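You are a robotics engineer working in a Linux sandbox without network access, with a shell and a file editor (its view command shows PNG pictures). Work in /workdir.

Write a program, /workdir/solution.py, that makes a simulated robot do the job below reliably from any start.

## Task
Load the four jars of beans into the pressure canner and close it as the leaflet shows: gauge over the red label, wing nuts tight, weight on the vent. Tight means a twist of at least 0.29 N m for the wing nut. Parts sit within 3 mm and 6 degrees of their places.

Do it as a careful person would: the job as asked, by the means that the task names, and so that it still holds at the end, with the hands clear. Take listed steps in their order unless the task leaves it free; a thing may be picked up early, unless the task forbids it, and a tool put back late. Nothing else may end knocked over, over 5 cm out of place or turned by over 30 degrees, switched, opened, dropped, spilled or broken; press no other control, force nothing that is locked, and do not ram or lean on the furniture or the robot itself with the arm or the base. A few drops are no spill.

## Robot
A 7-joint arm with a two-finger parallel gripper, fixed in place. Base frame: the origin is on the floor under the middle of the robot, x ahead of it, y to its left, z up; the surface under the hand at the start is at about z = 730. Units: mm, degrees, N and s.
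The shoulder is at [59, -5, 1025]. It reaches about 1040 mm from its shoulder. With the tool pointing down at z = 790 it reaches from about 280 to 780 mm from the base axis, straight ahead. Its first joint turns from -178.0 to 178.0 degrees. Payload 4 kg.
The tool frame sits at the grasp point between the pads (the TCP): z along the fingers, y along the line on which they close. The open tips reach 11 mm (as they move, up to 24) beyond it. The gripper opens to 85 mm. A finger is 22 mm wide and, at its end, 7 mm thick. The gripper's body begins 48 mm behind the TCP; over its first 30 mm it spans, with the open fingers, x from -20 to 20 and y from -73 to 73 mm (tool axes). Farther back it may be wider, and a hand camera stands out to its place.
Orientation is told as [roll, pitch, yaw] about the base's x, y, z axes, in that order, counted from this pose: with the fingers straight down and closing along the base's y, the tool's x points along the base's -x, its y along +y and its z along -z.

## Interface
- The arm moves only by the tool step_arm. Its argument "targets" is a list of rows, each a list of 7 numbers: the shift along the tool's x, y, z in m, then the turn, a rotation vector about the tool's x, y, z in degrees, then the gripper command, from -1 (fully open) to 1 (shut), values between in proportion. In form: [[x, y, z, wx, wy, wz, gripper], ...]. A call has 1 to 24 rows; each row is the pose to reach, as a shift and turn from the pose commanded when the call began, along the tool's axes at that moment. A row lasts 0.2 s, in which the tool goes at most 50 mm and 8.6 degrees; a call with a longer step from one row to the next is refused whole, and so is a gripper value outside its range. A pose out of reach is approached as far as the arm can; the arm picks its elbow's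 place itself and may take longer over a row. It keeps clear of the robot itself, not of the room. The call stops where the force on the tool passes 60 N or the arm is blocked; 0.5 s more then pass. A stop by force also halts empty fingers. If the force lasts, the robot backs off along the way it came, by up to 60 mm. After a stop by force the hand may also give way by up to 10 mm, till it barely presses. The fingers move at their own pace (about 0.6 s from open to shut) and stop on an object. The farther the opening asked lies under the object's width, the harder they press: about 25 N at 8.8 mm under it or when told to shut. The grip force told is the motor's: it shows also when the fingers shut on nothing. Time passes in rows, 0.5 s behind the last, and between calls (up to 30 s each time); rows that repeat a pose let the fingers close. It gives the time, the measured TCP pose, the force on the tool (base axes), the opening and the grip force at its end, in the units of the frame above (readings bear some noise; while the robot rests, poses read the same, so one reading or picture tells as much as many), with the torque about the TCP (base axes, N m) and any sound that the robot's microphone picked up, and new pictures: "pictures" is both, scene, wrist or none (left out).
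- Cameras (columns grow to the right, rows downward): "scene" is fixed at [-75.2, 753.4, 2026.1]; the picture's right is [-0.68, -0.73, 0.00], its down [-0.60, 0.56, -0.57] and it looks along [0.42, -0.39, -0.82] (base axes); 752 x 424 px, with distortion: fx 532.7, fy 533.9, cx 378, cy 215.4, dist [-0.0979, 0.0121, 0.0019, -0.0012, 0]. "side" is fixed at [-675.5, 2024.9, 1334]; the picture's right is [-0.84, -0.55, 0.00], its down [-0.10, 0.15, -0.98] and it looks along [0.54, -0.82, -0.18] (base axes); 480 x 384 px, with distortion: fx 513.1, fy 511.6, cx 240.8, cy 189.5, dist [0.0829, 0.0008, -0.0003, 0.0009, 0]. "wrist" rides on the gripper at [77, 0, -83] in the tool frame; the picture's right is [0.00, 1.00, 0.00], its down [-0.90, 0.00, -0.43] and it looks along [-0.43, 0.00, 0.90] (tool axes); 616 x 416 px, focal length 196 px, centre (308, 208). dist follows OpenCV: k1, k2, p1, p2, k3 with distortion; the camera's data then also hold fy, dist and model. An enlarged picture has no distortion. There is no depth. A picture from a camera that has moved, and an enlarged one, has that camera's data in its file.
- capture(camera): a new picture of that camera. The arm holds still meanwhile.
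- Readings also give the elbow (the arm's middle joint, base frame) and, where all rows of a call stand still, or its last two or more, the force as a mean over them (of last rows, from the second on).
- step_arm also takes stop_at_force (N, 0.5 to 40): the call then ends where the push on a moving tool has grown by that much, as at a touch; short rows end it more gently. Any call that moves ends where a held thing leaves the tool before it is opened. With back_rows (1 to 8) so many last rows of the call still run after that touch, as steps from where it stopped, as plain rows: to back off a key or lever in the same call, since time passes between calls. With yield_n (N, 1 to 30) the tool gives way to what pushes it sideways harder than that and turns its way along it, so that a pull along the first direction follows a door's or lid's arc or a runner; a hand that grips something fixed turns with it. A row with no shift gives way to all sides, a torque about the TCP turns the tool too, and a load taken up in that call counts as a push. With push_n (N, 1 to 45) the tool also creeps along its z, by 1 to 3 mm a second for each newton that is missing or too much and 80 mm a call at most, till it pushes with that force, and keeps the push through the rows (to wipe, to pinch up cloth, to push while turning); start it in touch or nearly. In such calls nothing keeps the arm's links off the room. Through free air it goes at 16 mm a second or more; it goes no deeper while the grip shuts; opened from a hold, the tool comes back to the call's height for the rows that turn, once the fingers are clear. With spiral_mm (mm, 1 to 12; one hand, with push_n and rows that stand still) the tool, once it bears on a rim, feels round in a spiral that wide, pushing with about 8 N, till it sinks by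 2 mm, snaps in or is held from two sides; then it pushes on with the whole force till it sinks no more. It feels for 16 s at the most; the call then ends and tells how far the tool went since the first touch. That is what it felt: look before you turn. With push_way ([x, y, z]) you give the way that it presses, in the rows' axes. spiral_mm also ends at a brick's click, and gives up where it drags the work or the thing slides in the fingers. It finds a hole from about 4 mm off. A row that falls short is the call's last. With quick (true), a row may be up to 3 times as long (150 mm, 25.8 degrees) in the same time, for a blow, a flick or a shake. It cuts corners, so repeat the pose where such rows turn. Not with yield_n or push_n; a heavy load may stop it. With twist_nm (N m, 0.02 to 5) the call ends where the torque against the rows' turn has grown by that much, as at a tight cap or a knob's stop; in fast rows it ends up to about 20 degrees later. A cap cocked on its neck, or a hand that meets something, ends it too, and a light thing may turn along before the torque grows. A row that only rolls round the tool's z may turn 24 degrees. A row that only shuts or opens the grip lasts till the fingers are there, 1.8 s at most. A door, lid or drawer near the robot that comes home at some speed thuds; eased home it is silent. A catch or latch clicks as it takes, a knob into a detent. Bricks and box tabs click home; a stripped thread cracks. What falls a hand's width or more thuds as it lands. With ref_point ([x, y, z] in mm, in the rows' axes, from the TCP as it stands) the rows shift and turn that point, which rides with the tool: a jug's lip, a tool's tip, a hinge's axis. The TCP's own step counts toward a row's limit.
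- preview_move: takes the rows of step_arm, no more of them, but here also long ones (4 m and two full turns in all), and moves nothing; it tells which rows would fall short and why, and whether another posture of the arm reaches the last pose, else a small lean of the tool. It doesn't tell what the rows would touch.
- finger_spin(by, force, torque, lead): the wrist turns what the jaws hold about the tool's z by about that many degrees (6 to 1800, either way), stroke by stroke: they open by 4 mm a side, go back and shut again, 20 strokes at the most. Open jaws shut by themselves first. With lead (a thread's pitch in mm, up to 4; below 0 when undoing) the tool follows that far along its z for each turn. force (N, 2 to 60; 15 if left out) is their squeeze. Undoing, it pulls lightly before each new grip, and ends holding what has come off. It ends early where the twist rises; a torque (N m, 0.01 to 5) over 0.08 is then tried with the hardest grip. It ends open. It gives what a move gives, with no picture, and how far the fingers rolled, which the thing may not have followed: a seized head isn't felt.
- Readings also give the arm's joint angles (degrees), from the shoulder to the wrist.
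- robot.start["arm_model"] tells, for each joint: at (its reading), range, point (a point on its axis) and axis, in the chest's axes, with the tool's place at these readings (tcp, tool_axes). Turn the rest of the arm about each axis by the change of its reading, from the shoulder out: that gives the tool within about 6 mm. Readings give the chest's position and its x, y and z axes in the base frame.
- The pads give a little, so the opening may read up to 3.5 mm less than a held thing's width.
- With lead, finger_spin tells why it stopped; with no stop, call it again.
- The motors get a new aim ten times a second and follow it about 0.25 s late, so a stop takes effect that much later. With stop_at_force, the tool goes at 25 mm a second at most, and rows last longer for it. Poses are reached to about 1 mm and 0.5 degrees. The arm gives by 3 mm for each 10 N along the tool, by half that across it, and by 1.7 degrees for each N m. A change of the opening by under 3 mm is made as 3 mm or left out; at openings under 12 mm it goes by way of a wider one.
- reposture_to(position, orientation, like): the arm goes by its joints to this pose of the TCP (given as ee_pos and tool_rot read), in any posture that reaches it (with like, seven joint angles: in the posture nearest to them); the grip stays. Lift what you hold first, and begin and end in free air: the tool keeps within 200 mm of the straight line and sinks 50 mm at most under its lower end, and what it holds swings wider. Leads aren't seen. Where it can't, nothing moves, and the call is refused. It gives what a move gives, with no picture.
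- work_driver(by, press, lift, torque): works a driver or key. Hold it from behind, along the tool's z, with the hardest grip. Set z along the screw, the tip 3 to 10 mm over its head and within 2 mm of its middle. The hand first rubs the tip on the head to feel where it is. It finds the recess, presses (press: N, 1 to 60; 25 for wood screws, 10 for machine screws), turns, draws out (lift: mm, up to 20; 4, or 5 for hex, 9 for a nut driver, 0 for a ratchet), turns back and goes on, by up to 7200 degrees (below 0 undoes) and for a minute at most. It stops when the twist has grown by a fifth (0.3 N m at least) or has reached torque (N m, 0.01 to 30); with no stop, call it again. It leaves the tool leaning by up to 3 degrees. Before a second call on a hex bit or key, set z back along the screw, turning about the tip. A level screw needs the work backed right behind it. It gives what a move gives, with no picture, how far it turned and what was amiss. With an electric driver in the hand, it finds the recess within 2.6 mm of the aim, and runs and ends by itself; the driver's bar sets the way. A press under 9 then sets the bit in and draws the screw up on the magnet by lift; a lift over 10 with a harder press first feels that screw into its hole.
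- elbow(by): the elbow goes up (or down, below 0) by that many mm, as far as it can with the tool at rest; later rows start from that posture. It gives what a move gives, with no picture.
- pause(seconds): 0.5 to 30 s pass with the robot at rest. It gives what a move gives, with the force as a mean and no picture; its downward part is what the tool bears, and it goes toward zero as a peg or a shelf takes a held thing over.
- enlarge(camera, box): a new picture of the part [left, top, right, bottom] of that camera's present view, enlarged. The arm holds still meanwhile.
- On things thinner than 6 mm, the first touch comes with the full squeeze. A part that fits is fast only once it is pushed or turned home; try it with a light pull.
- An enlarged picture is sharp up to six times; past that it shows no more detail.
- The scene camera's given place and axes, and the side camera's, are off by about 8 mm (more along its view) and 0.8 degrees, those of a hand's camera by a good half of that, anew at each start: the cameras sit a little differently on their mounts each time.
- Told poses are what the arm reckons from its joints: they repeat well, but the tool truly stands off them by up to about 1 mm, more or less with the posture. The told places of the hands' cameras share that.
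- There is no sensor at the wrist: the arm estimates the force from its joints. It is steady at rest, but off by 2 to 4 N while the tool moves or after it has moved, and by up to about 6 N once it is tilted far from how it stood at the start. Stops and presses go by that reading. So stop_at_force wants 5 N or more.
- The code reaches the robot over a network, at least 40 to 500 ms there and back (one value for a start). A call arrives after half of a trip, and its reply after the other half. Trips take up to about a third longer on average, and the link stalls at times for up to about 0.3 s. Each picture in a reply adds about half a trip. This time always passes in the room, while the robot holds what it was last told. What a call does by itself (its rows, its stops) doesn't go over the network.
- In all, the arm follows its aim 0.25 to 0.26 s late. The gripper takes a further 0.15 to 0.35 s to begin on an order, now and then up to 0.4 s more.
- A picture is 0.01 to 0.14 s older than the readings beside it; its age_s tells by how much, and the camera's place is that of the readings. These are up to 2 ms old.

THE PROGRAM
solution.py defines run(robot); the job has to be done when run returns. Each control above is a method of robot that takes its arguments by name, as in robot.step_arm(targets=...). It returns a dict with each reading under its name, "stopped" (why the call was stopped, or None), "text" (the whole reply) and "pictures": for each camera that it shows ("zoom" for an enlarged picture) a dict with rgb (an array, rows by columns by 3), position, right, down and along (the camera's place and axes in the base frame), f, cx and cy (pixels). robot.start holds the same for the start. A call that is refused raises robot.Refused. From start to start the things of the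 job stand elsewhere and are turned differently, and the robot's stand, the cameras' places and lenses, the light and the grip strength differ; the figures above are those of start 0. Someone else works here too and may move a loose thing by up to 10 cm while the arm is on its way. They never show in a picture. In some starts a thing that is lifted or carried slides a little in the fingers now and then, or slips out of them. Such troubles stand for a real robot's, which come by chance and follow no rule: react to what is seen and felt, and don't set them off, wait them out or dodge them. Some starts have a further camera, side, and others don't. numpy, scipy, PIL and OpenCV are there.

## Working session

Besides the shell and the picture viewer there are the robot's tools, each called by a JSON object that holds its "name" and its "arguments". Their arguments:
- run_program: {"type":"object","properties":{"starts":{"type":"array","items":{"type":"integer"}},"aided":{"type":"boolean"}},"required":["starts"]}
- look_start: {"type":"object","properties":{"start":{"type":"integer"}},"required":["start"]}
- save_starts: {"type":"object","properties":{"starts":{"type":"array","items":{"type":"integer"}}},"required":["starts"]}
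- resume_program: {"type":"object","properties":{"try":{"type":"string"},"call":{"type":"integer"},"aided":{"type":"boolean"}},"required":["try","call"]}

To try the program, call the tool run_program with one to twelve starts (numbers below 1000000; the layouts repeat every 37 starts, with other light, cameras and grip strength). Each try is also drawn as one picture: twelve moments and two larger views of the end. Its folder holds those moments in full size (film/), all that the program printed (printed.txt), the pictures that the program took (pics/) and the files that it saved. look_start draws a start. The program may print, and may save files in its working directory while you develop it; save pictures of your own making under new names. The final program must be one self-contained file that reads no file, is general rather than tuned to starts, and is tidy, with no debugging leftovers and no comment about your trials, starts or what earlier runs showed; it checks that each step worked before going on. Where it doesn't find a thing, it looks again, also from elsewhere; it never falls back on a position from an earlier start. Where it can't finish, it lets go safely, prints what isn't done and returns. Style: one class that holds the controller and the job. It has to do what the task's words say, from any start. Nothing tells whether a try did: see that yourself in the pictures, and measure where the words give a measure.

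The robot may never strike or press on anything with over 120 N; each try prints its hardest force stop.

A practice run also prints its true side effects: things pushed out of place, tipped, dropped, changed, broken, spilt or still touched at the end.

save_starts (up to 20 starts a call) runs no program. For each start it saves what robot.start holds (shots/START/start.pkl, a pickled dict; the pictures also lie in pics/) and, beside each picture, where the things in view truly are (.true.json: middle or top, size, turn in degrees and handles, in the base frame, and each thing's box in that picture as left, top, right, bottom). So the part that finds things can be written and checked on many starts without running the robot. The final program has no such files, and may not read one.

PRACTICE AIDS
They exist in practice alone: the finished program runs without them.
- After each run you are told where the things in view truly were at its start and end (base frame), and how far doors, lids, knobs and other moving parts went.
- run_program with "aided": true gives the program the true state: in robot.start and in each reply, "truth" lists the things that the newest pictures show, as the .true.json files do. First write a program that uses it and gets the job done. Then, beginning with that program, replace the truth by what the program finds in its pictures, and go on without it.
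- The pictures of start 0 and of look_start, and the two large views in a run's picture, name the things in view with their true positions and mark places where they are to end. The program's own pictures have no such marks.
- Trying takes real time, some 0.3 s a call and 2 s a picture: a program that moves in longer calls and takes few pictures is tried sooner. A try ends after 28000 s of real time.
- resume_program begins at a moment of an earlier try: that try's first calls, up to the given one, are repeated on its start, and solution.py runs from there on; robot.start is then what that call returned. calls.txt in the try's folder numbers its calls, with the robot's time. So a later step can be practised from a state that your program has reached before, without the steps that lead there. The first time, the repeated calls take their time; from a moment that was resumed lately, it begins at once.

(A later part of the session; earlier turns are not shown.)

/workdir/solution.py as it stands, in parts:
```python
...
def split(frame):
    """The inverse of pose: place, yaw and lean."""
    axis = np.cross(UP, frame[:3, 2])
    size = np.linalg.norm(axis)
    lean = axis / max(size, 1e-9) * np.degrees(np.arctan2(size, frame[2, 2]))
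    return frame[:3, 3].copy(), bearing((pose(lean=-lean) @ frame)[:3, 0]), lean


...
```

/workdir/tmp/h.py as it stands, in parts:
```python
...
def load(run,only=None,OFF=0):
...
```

View /workdir/tmp/sheet_28.png

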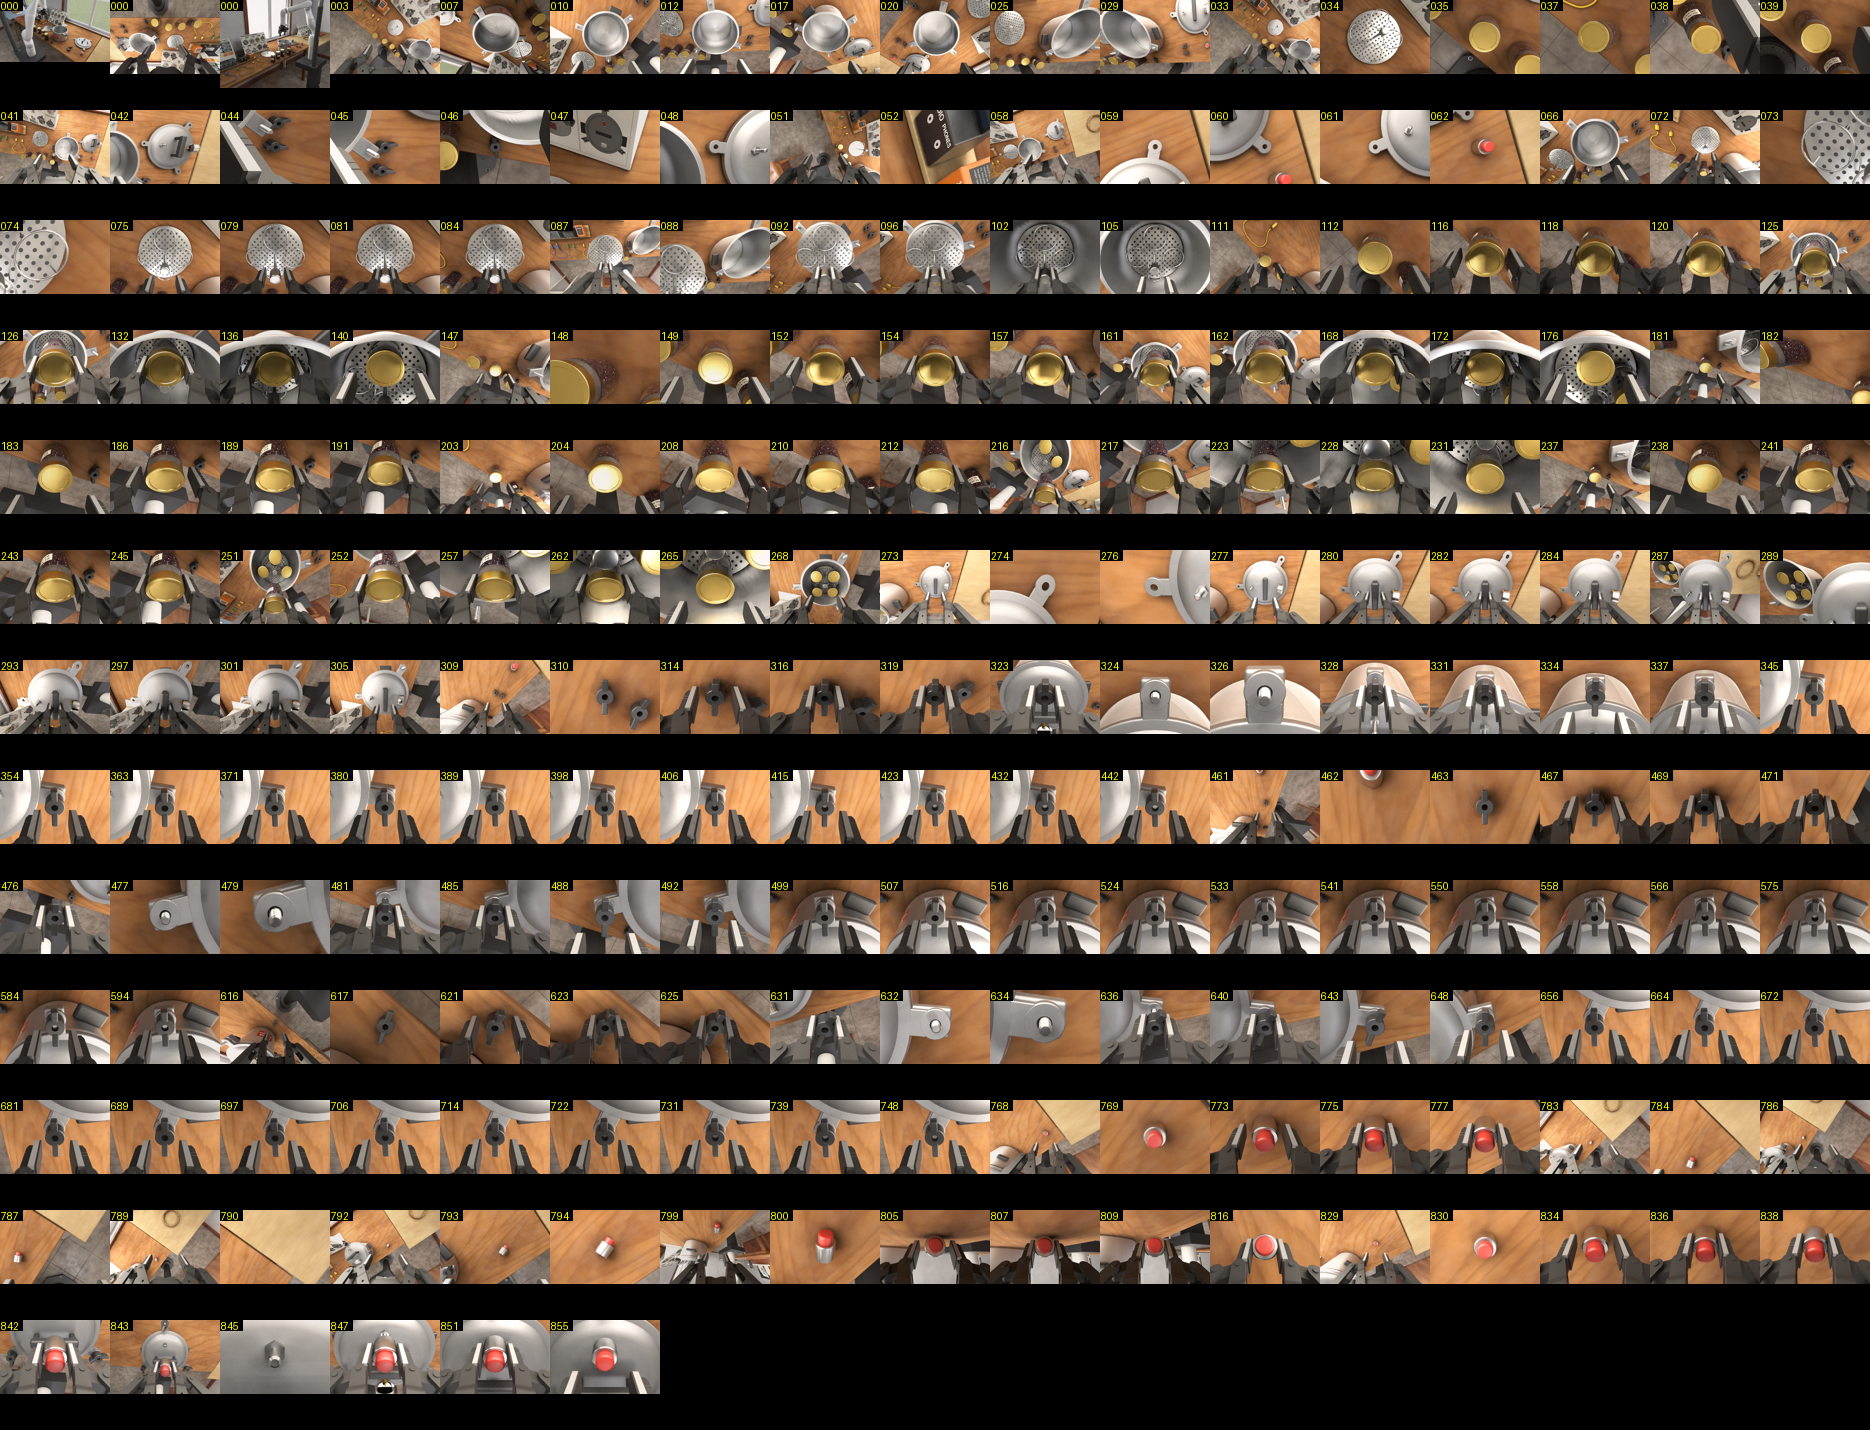

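View /workdir/tmp/sheet_31.png

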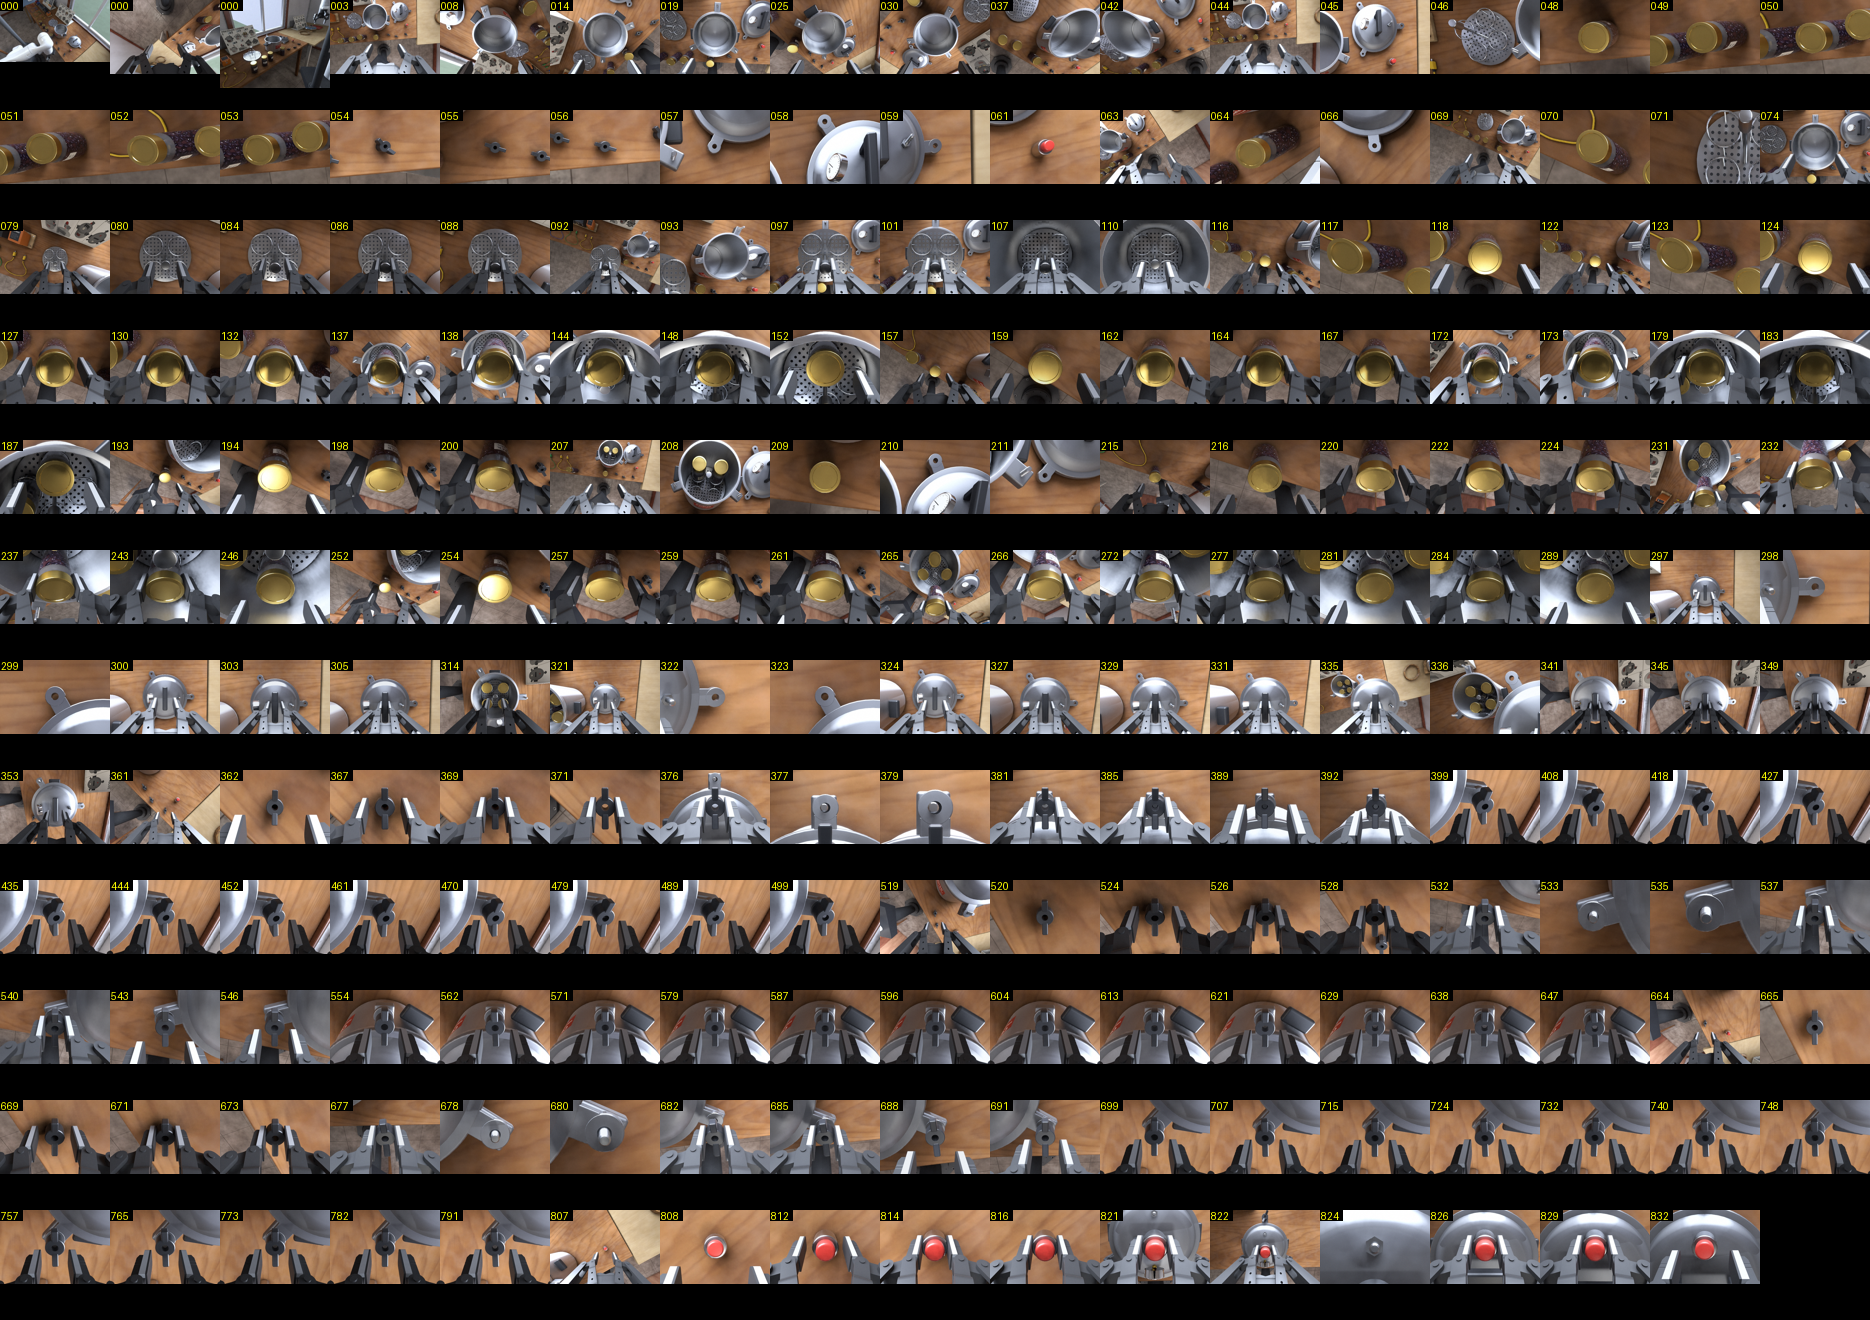

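View /workdir/tmp/sheet_32.png

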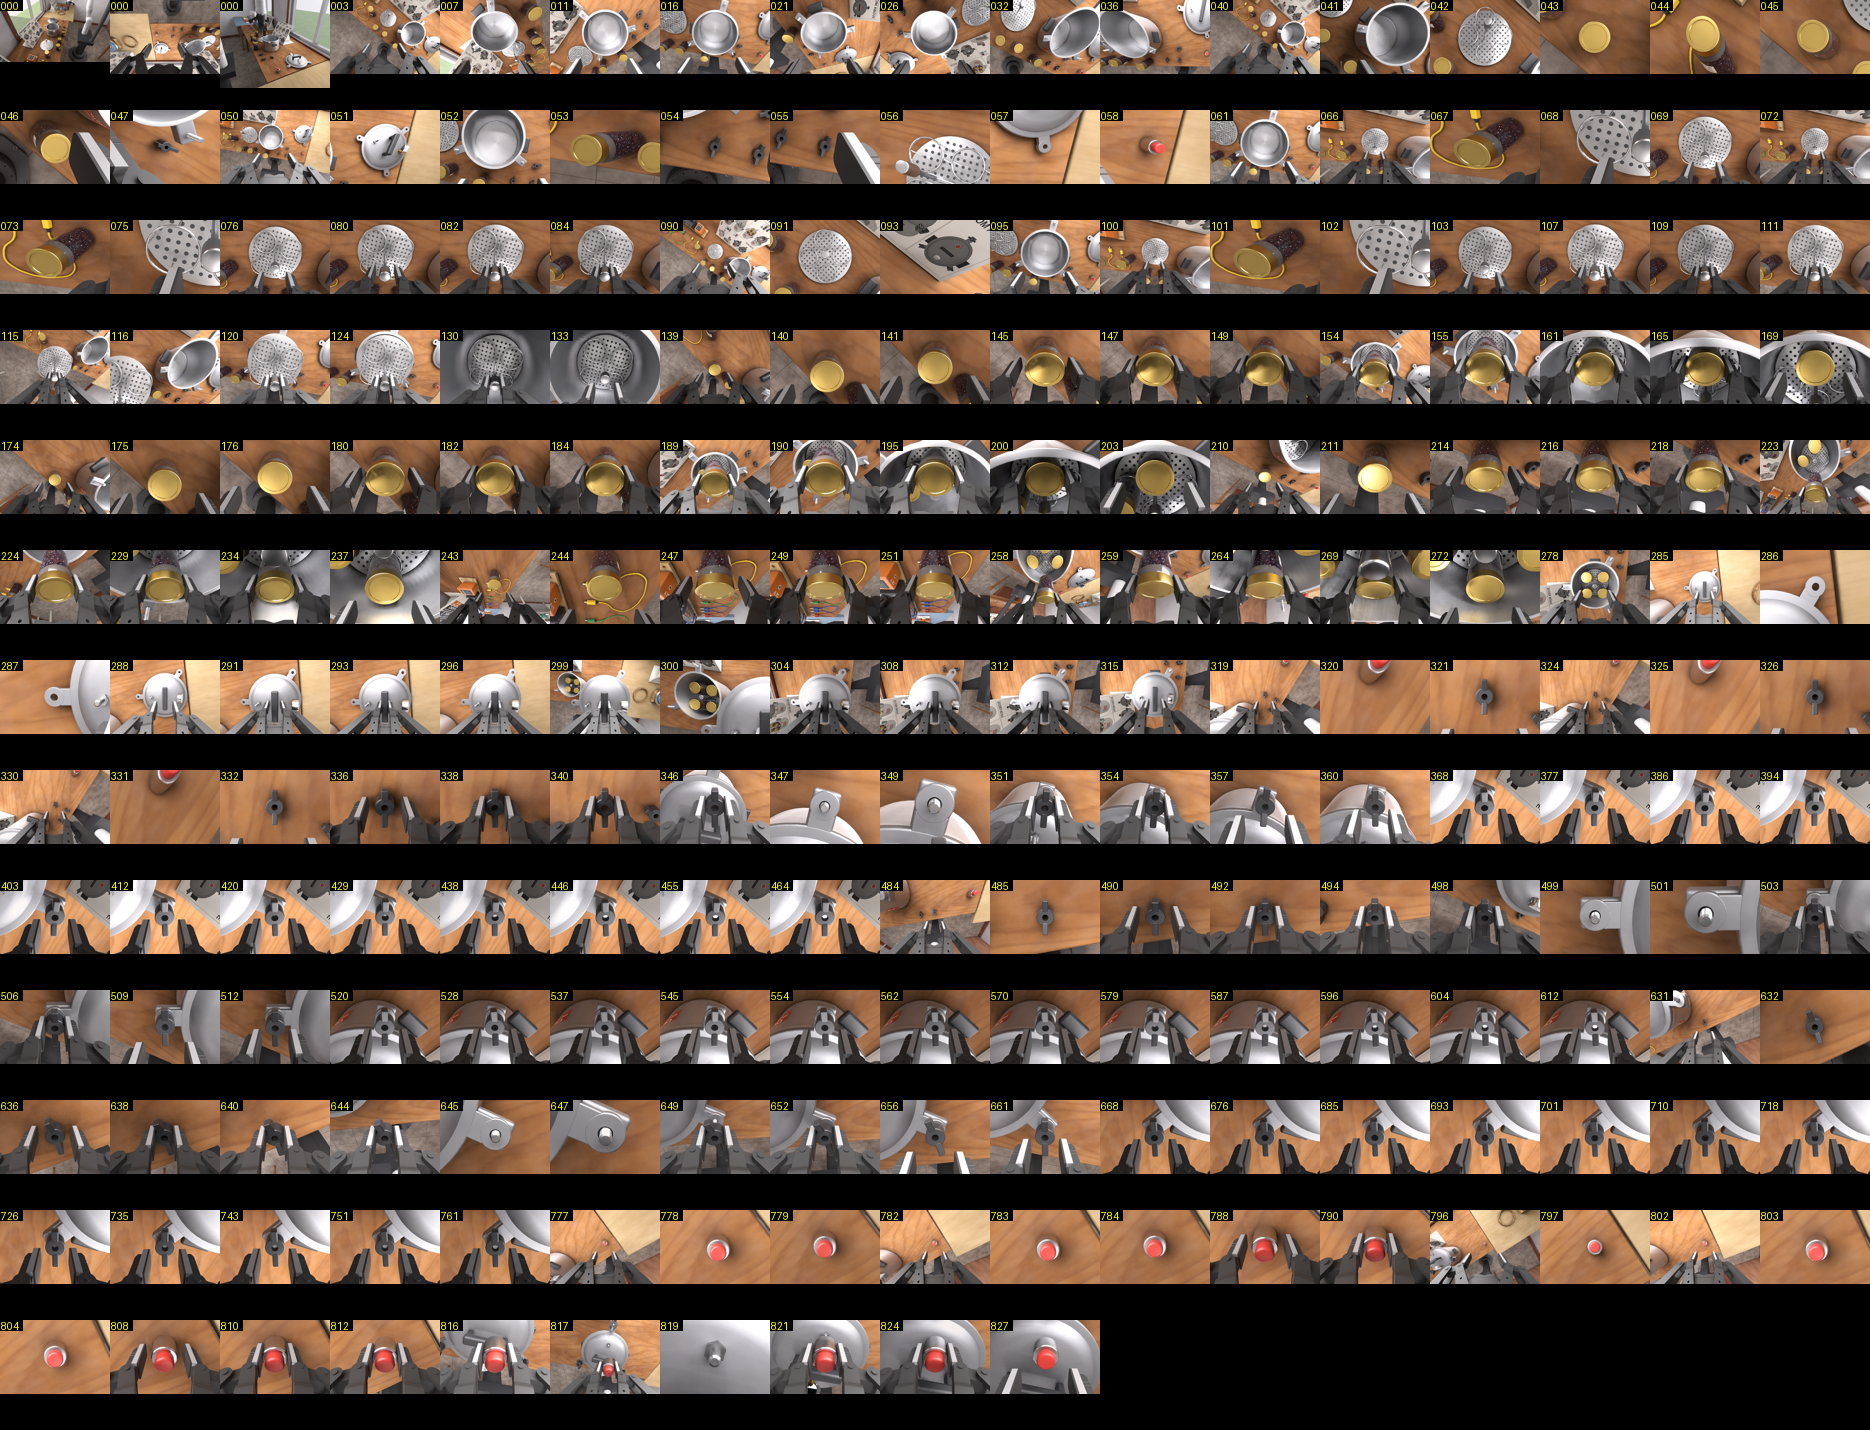

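View /workdir/tmp/sheet_34.png

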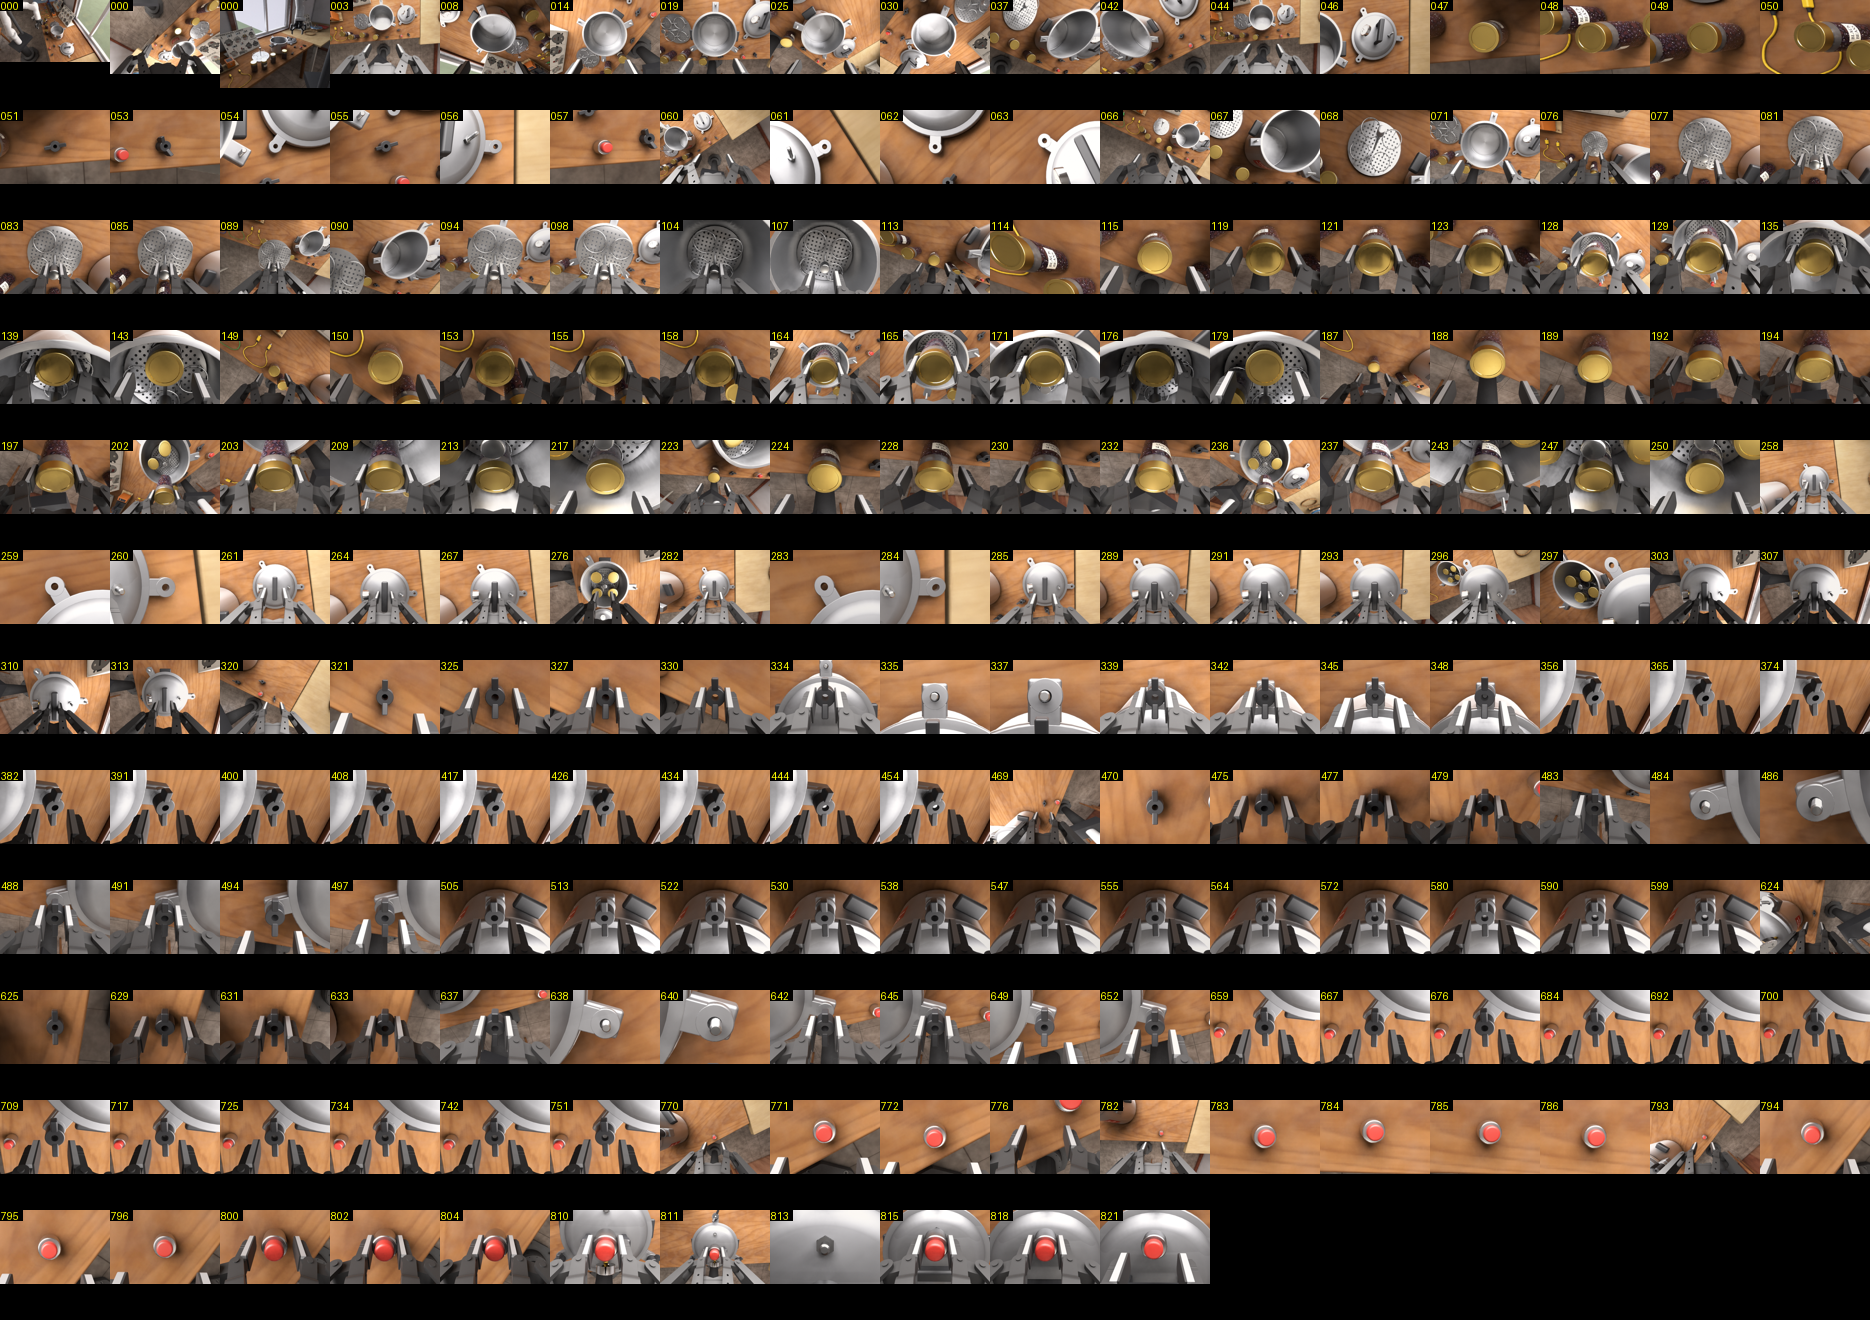

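View /workdir/tmp/sheet_35.png

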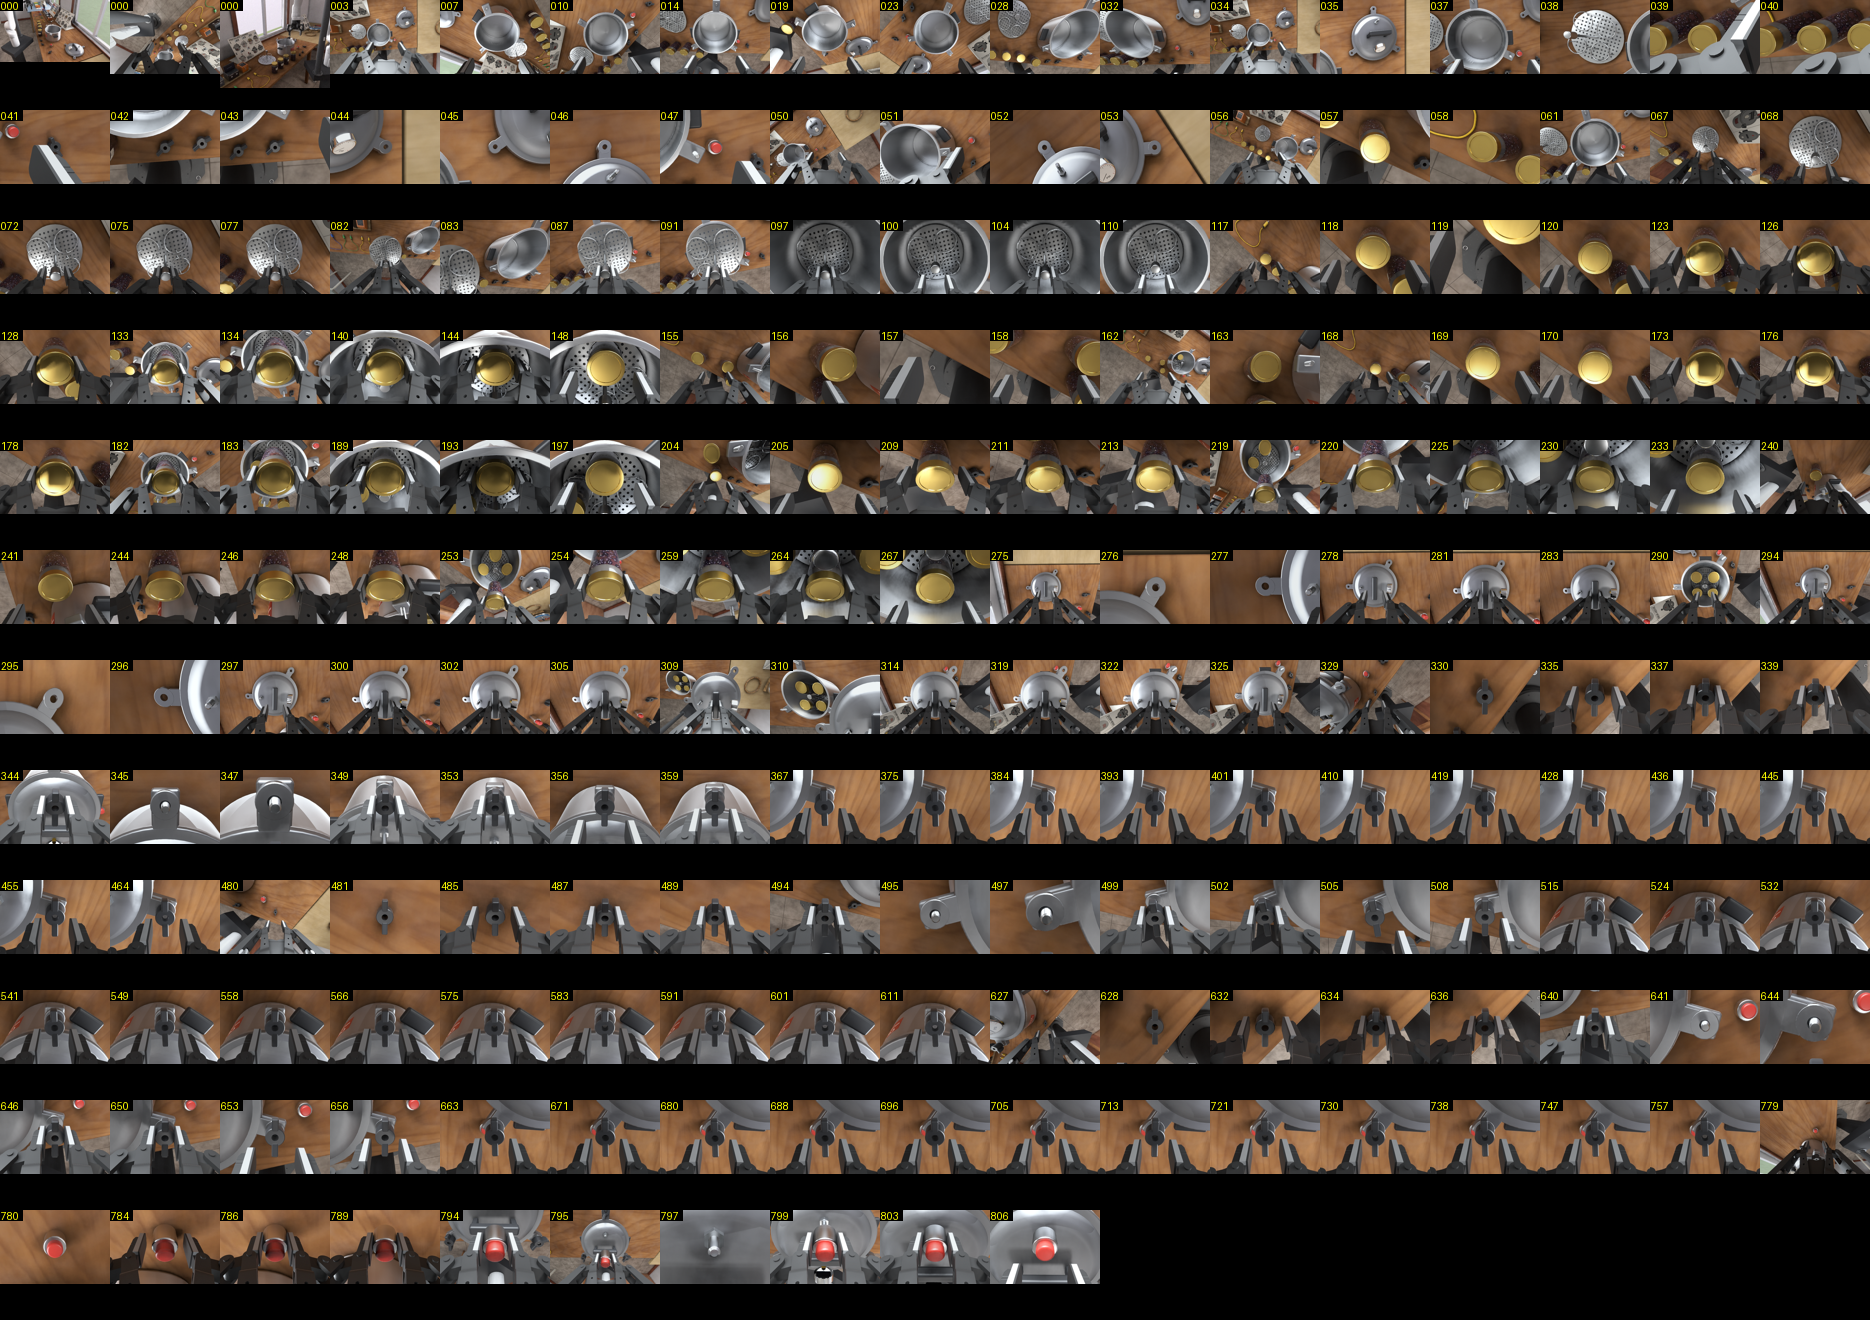

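```bash
cd /workdir; cat > tmp/sheet2.py <<'E'
import sys,glob,os,json
import numpy as np
from PIL import Image, ImageDraw
W,H=84,57
cols=1870//W
tiles=[]
for s in sys.argv[2:]:
    fs=sorted(glob.glob(f'/workdir/runs/061_start{s}/pics/*.png'),key=lambda f:int(os.path.basename(f).split('_')[0]))
    fs=[f for f in fs if int(os.path.basename(f).split('_')[0])>55]
    keep=[];last=None
    for f in fs:
        p=np.array(json.load(open(f[:-4]+'.json'))['position']); n=int(os.path.basename(f).split('_')[0])
        if last is not None and np.linalg.norm(p-last[0])<12 and n-last[1]>=7: last=(p,n); continue
        last=(p,n); keep.append(f)
    tiles+= [(s,f) for f in keep]; tiles+=[None]*(-len(tiles)%cols)
S=Image.new('RGB',(cols*W,len(tiles)//cols*H)); D=ImageDraw.Draw(S)
for i,t in enumerate(tiles):
    if not t: continue
    im=Image.open(t[1]).convert('RGB'); im.thumbnail((W,H)); x,y=(i%cols)*W,(i//cols)*H
    S.paste(im,(x,y)); D.rectangle((x,y,x+(38 if i%cols==0 else 19),y+9),fill='black'); D.text((x+1,y-1),(t[0]+':' if i%cols==0 else '')+os.path.basename(t[1]).split('_')[0],fill='yellow')
S.save(sys.argv[1])
E
python3 tmp/sheet2.py tmp/sa.png 26 27 29; python3 tmp/sheet2.py tmp/sb.png 30 33 36; cmp solution.py runs/061_start36/solution.py && echo same; grep -c "^class " solution.py; grep -n "open(\|truth\|pickle" solution.py
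```

```text
same
1
```

View /workdir/tmp/sa.png

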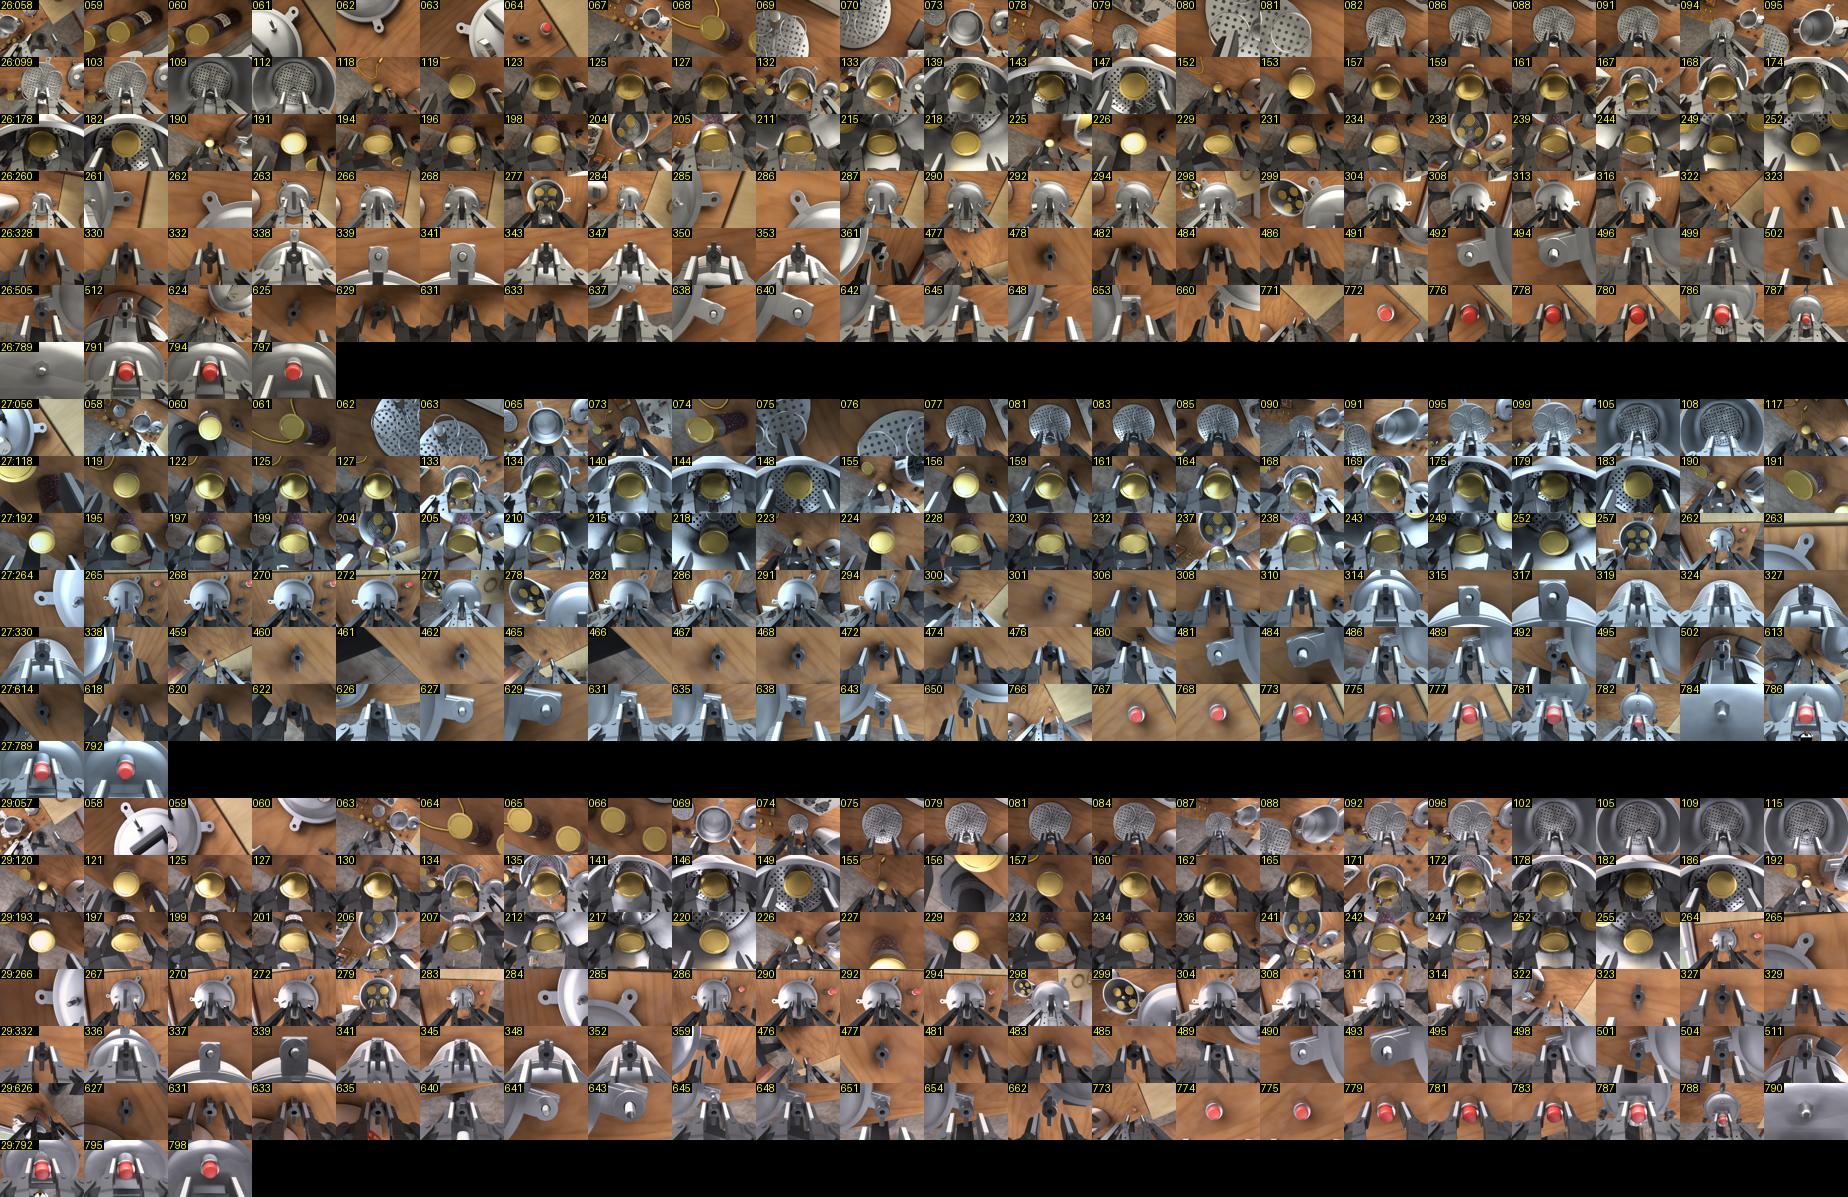

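View /workdir/tmp/sb.png

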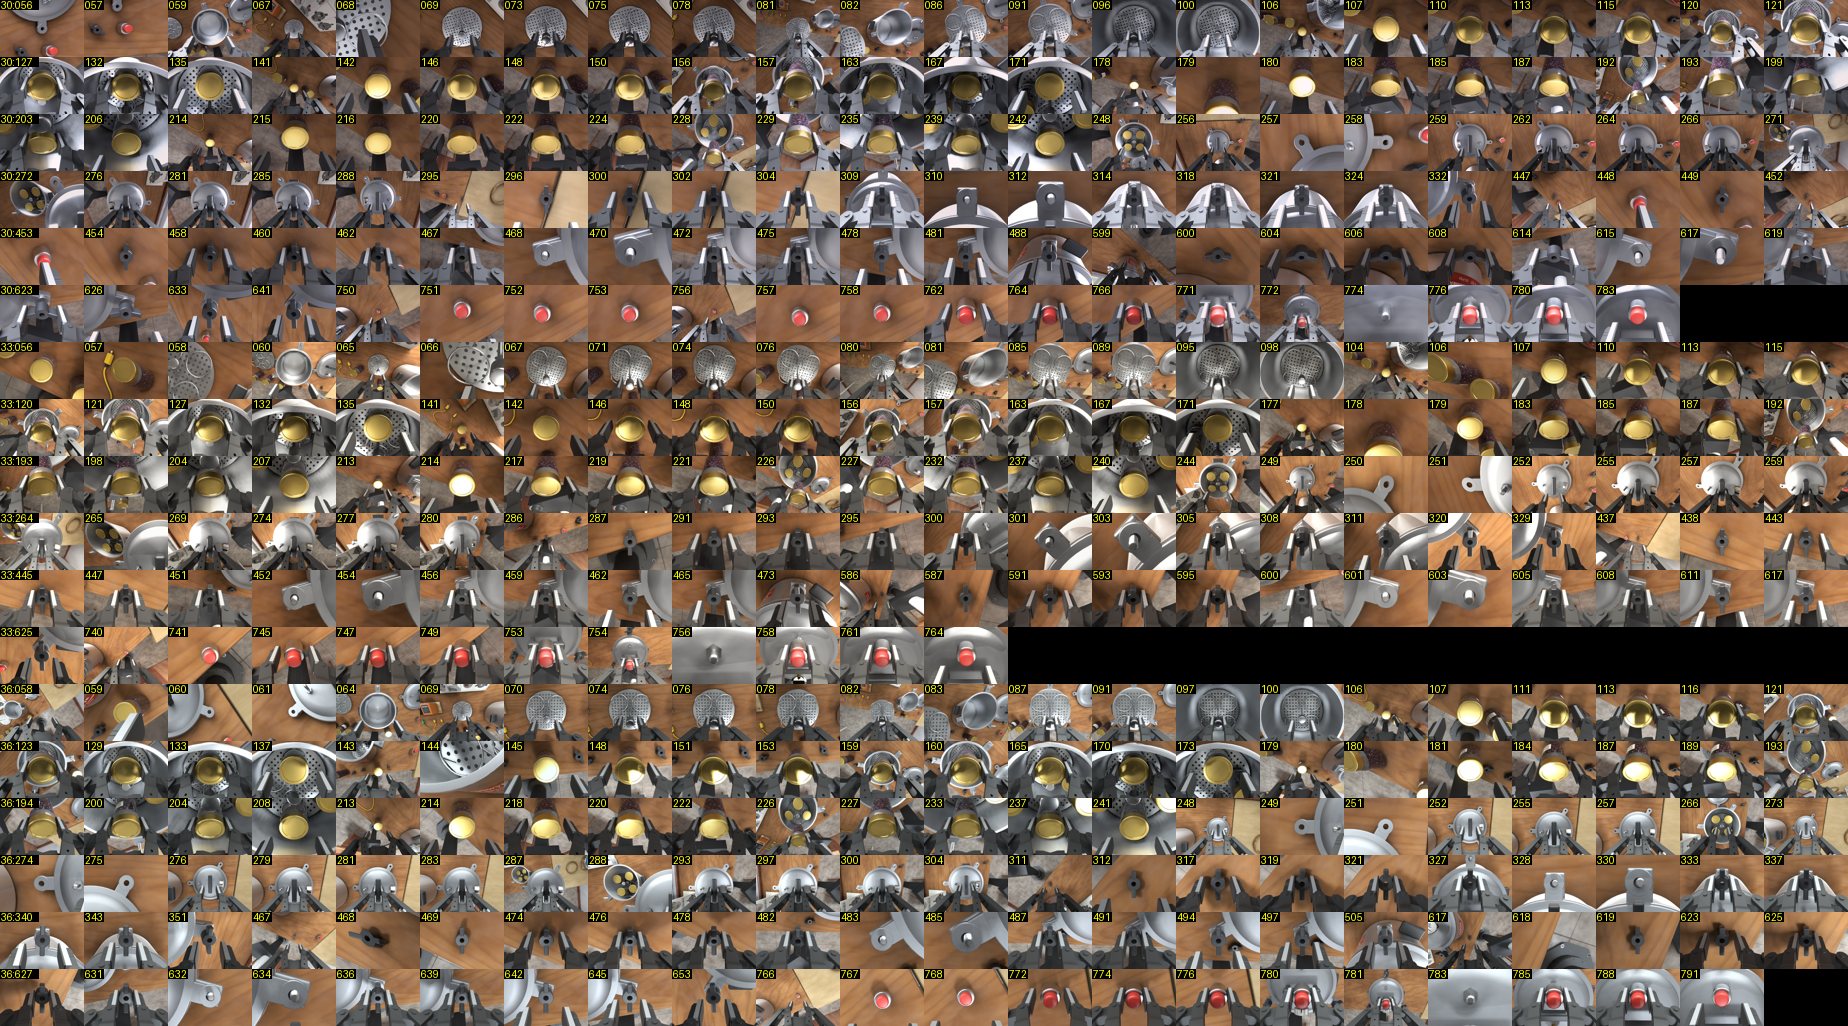

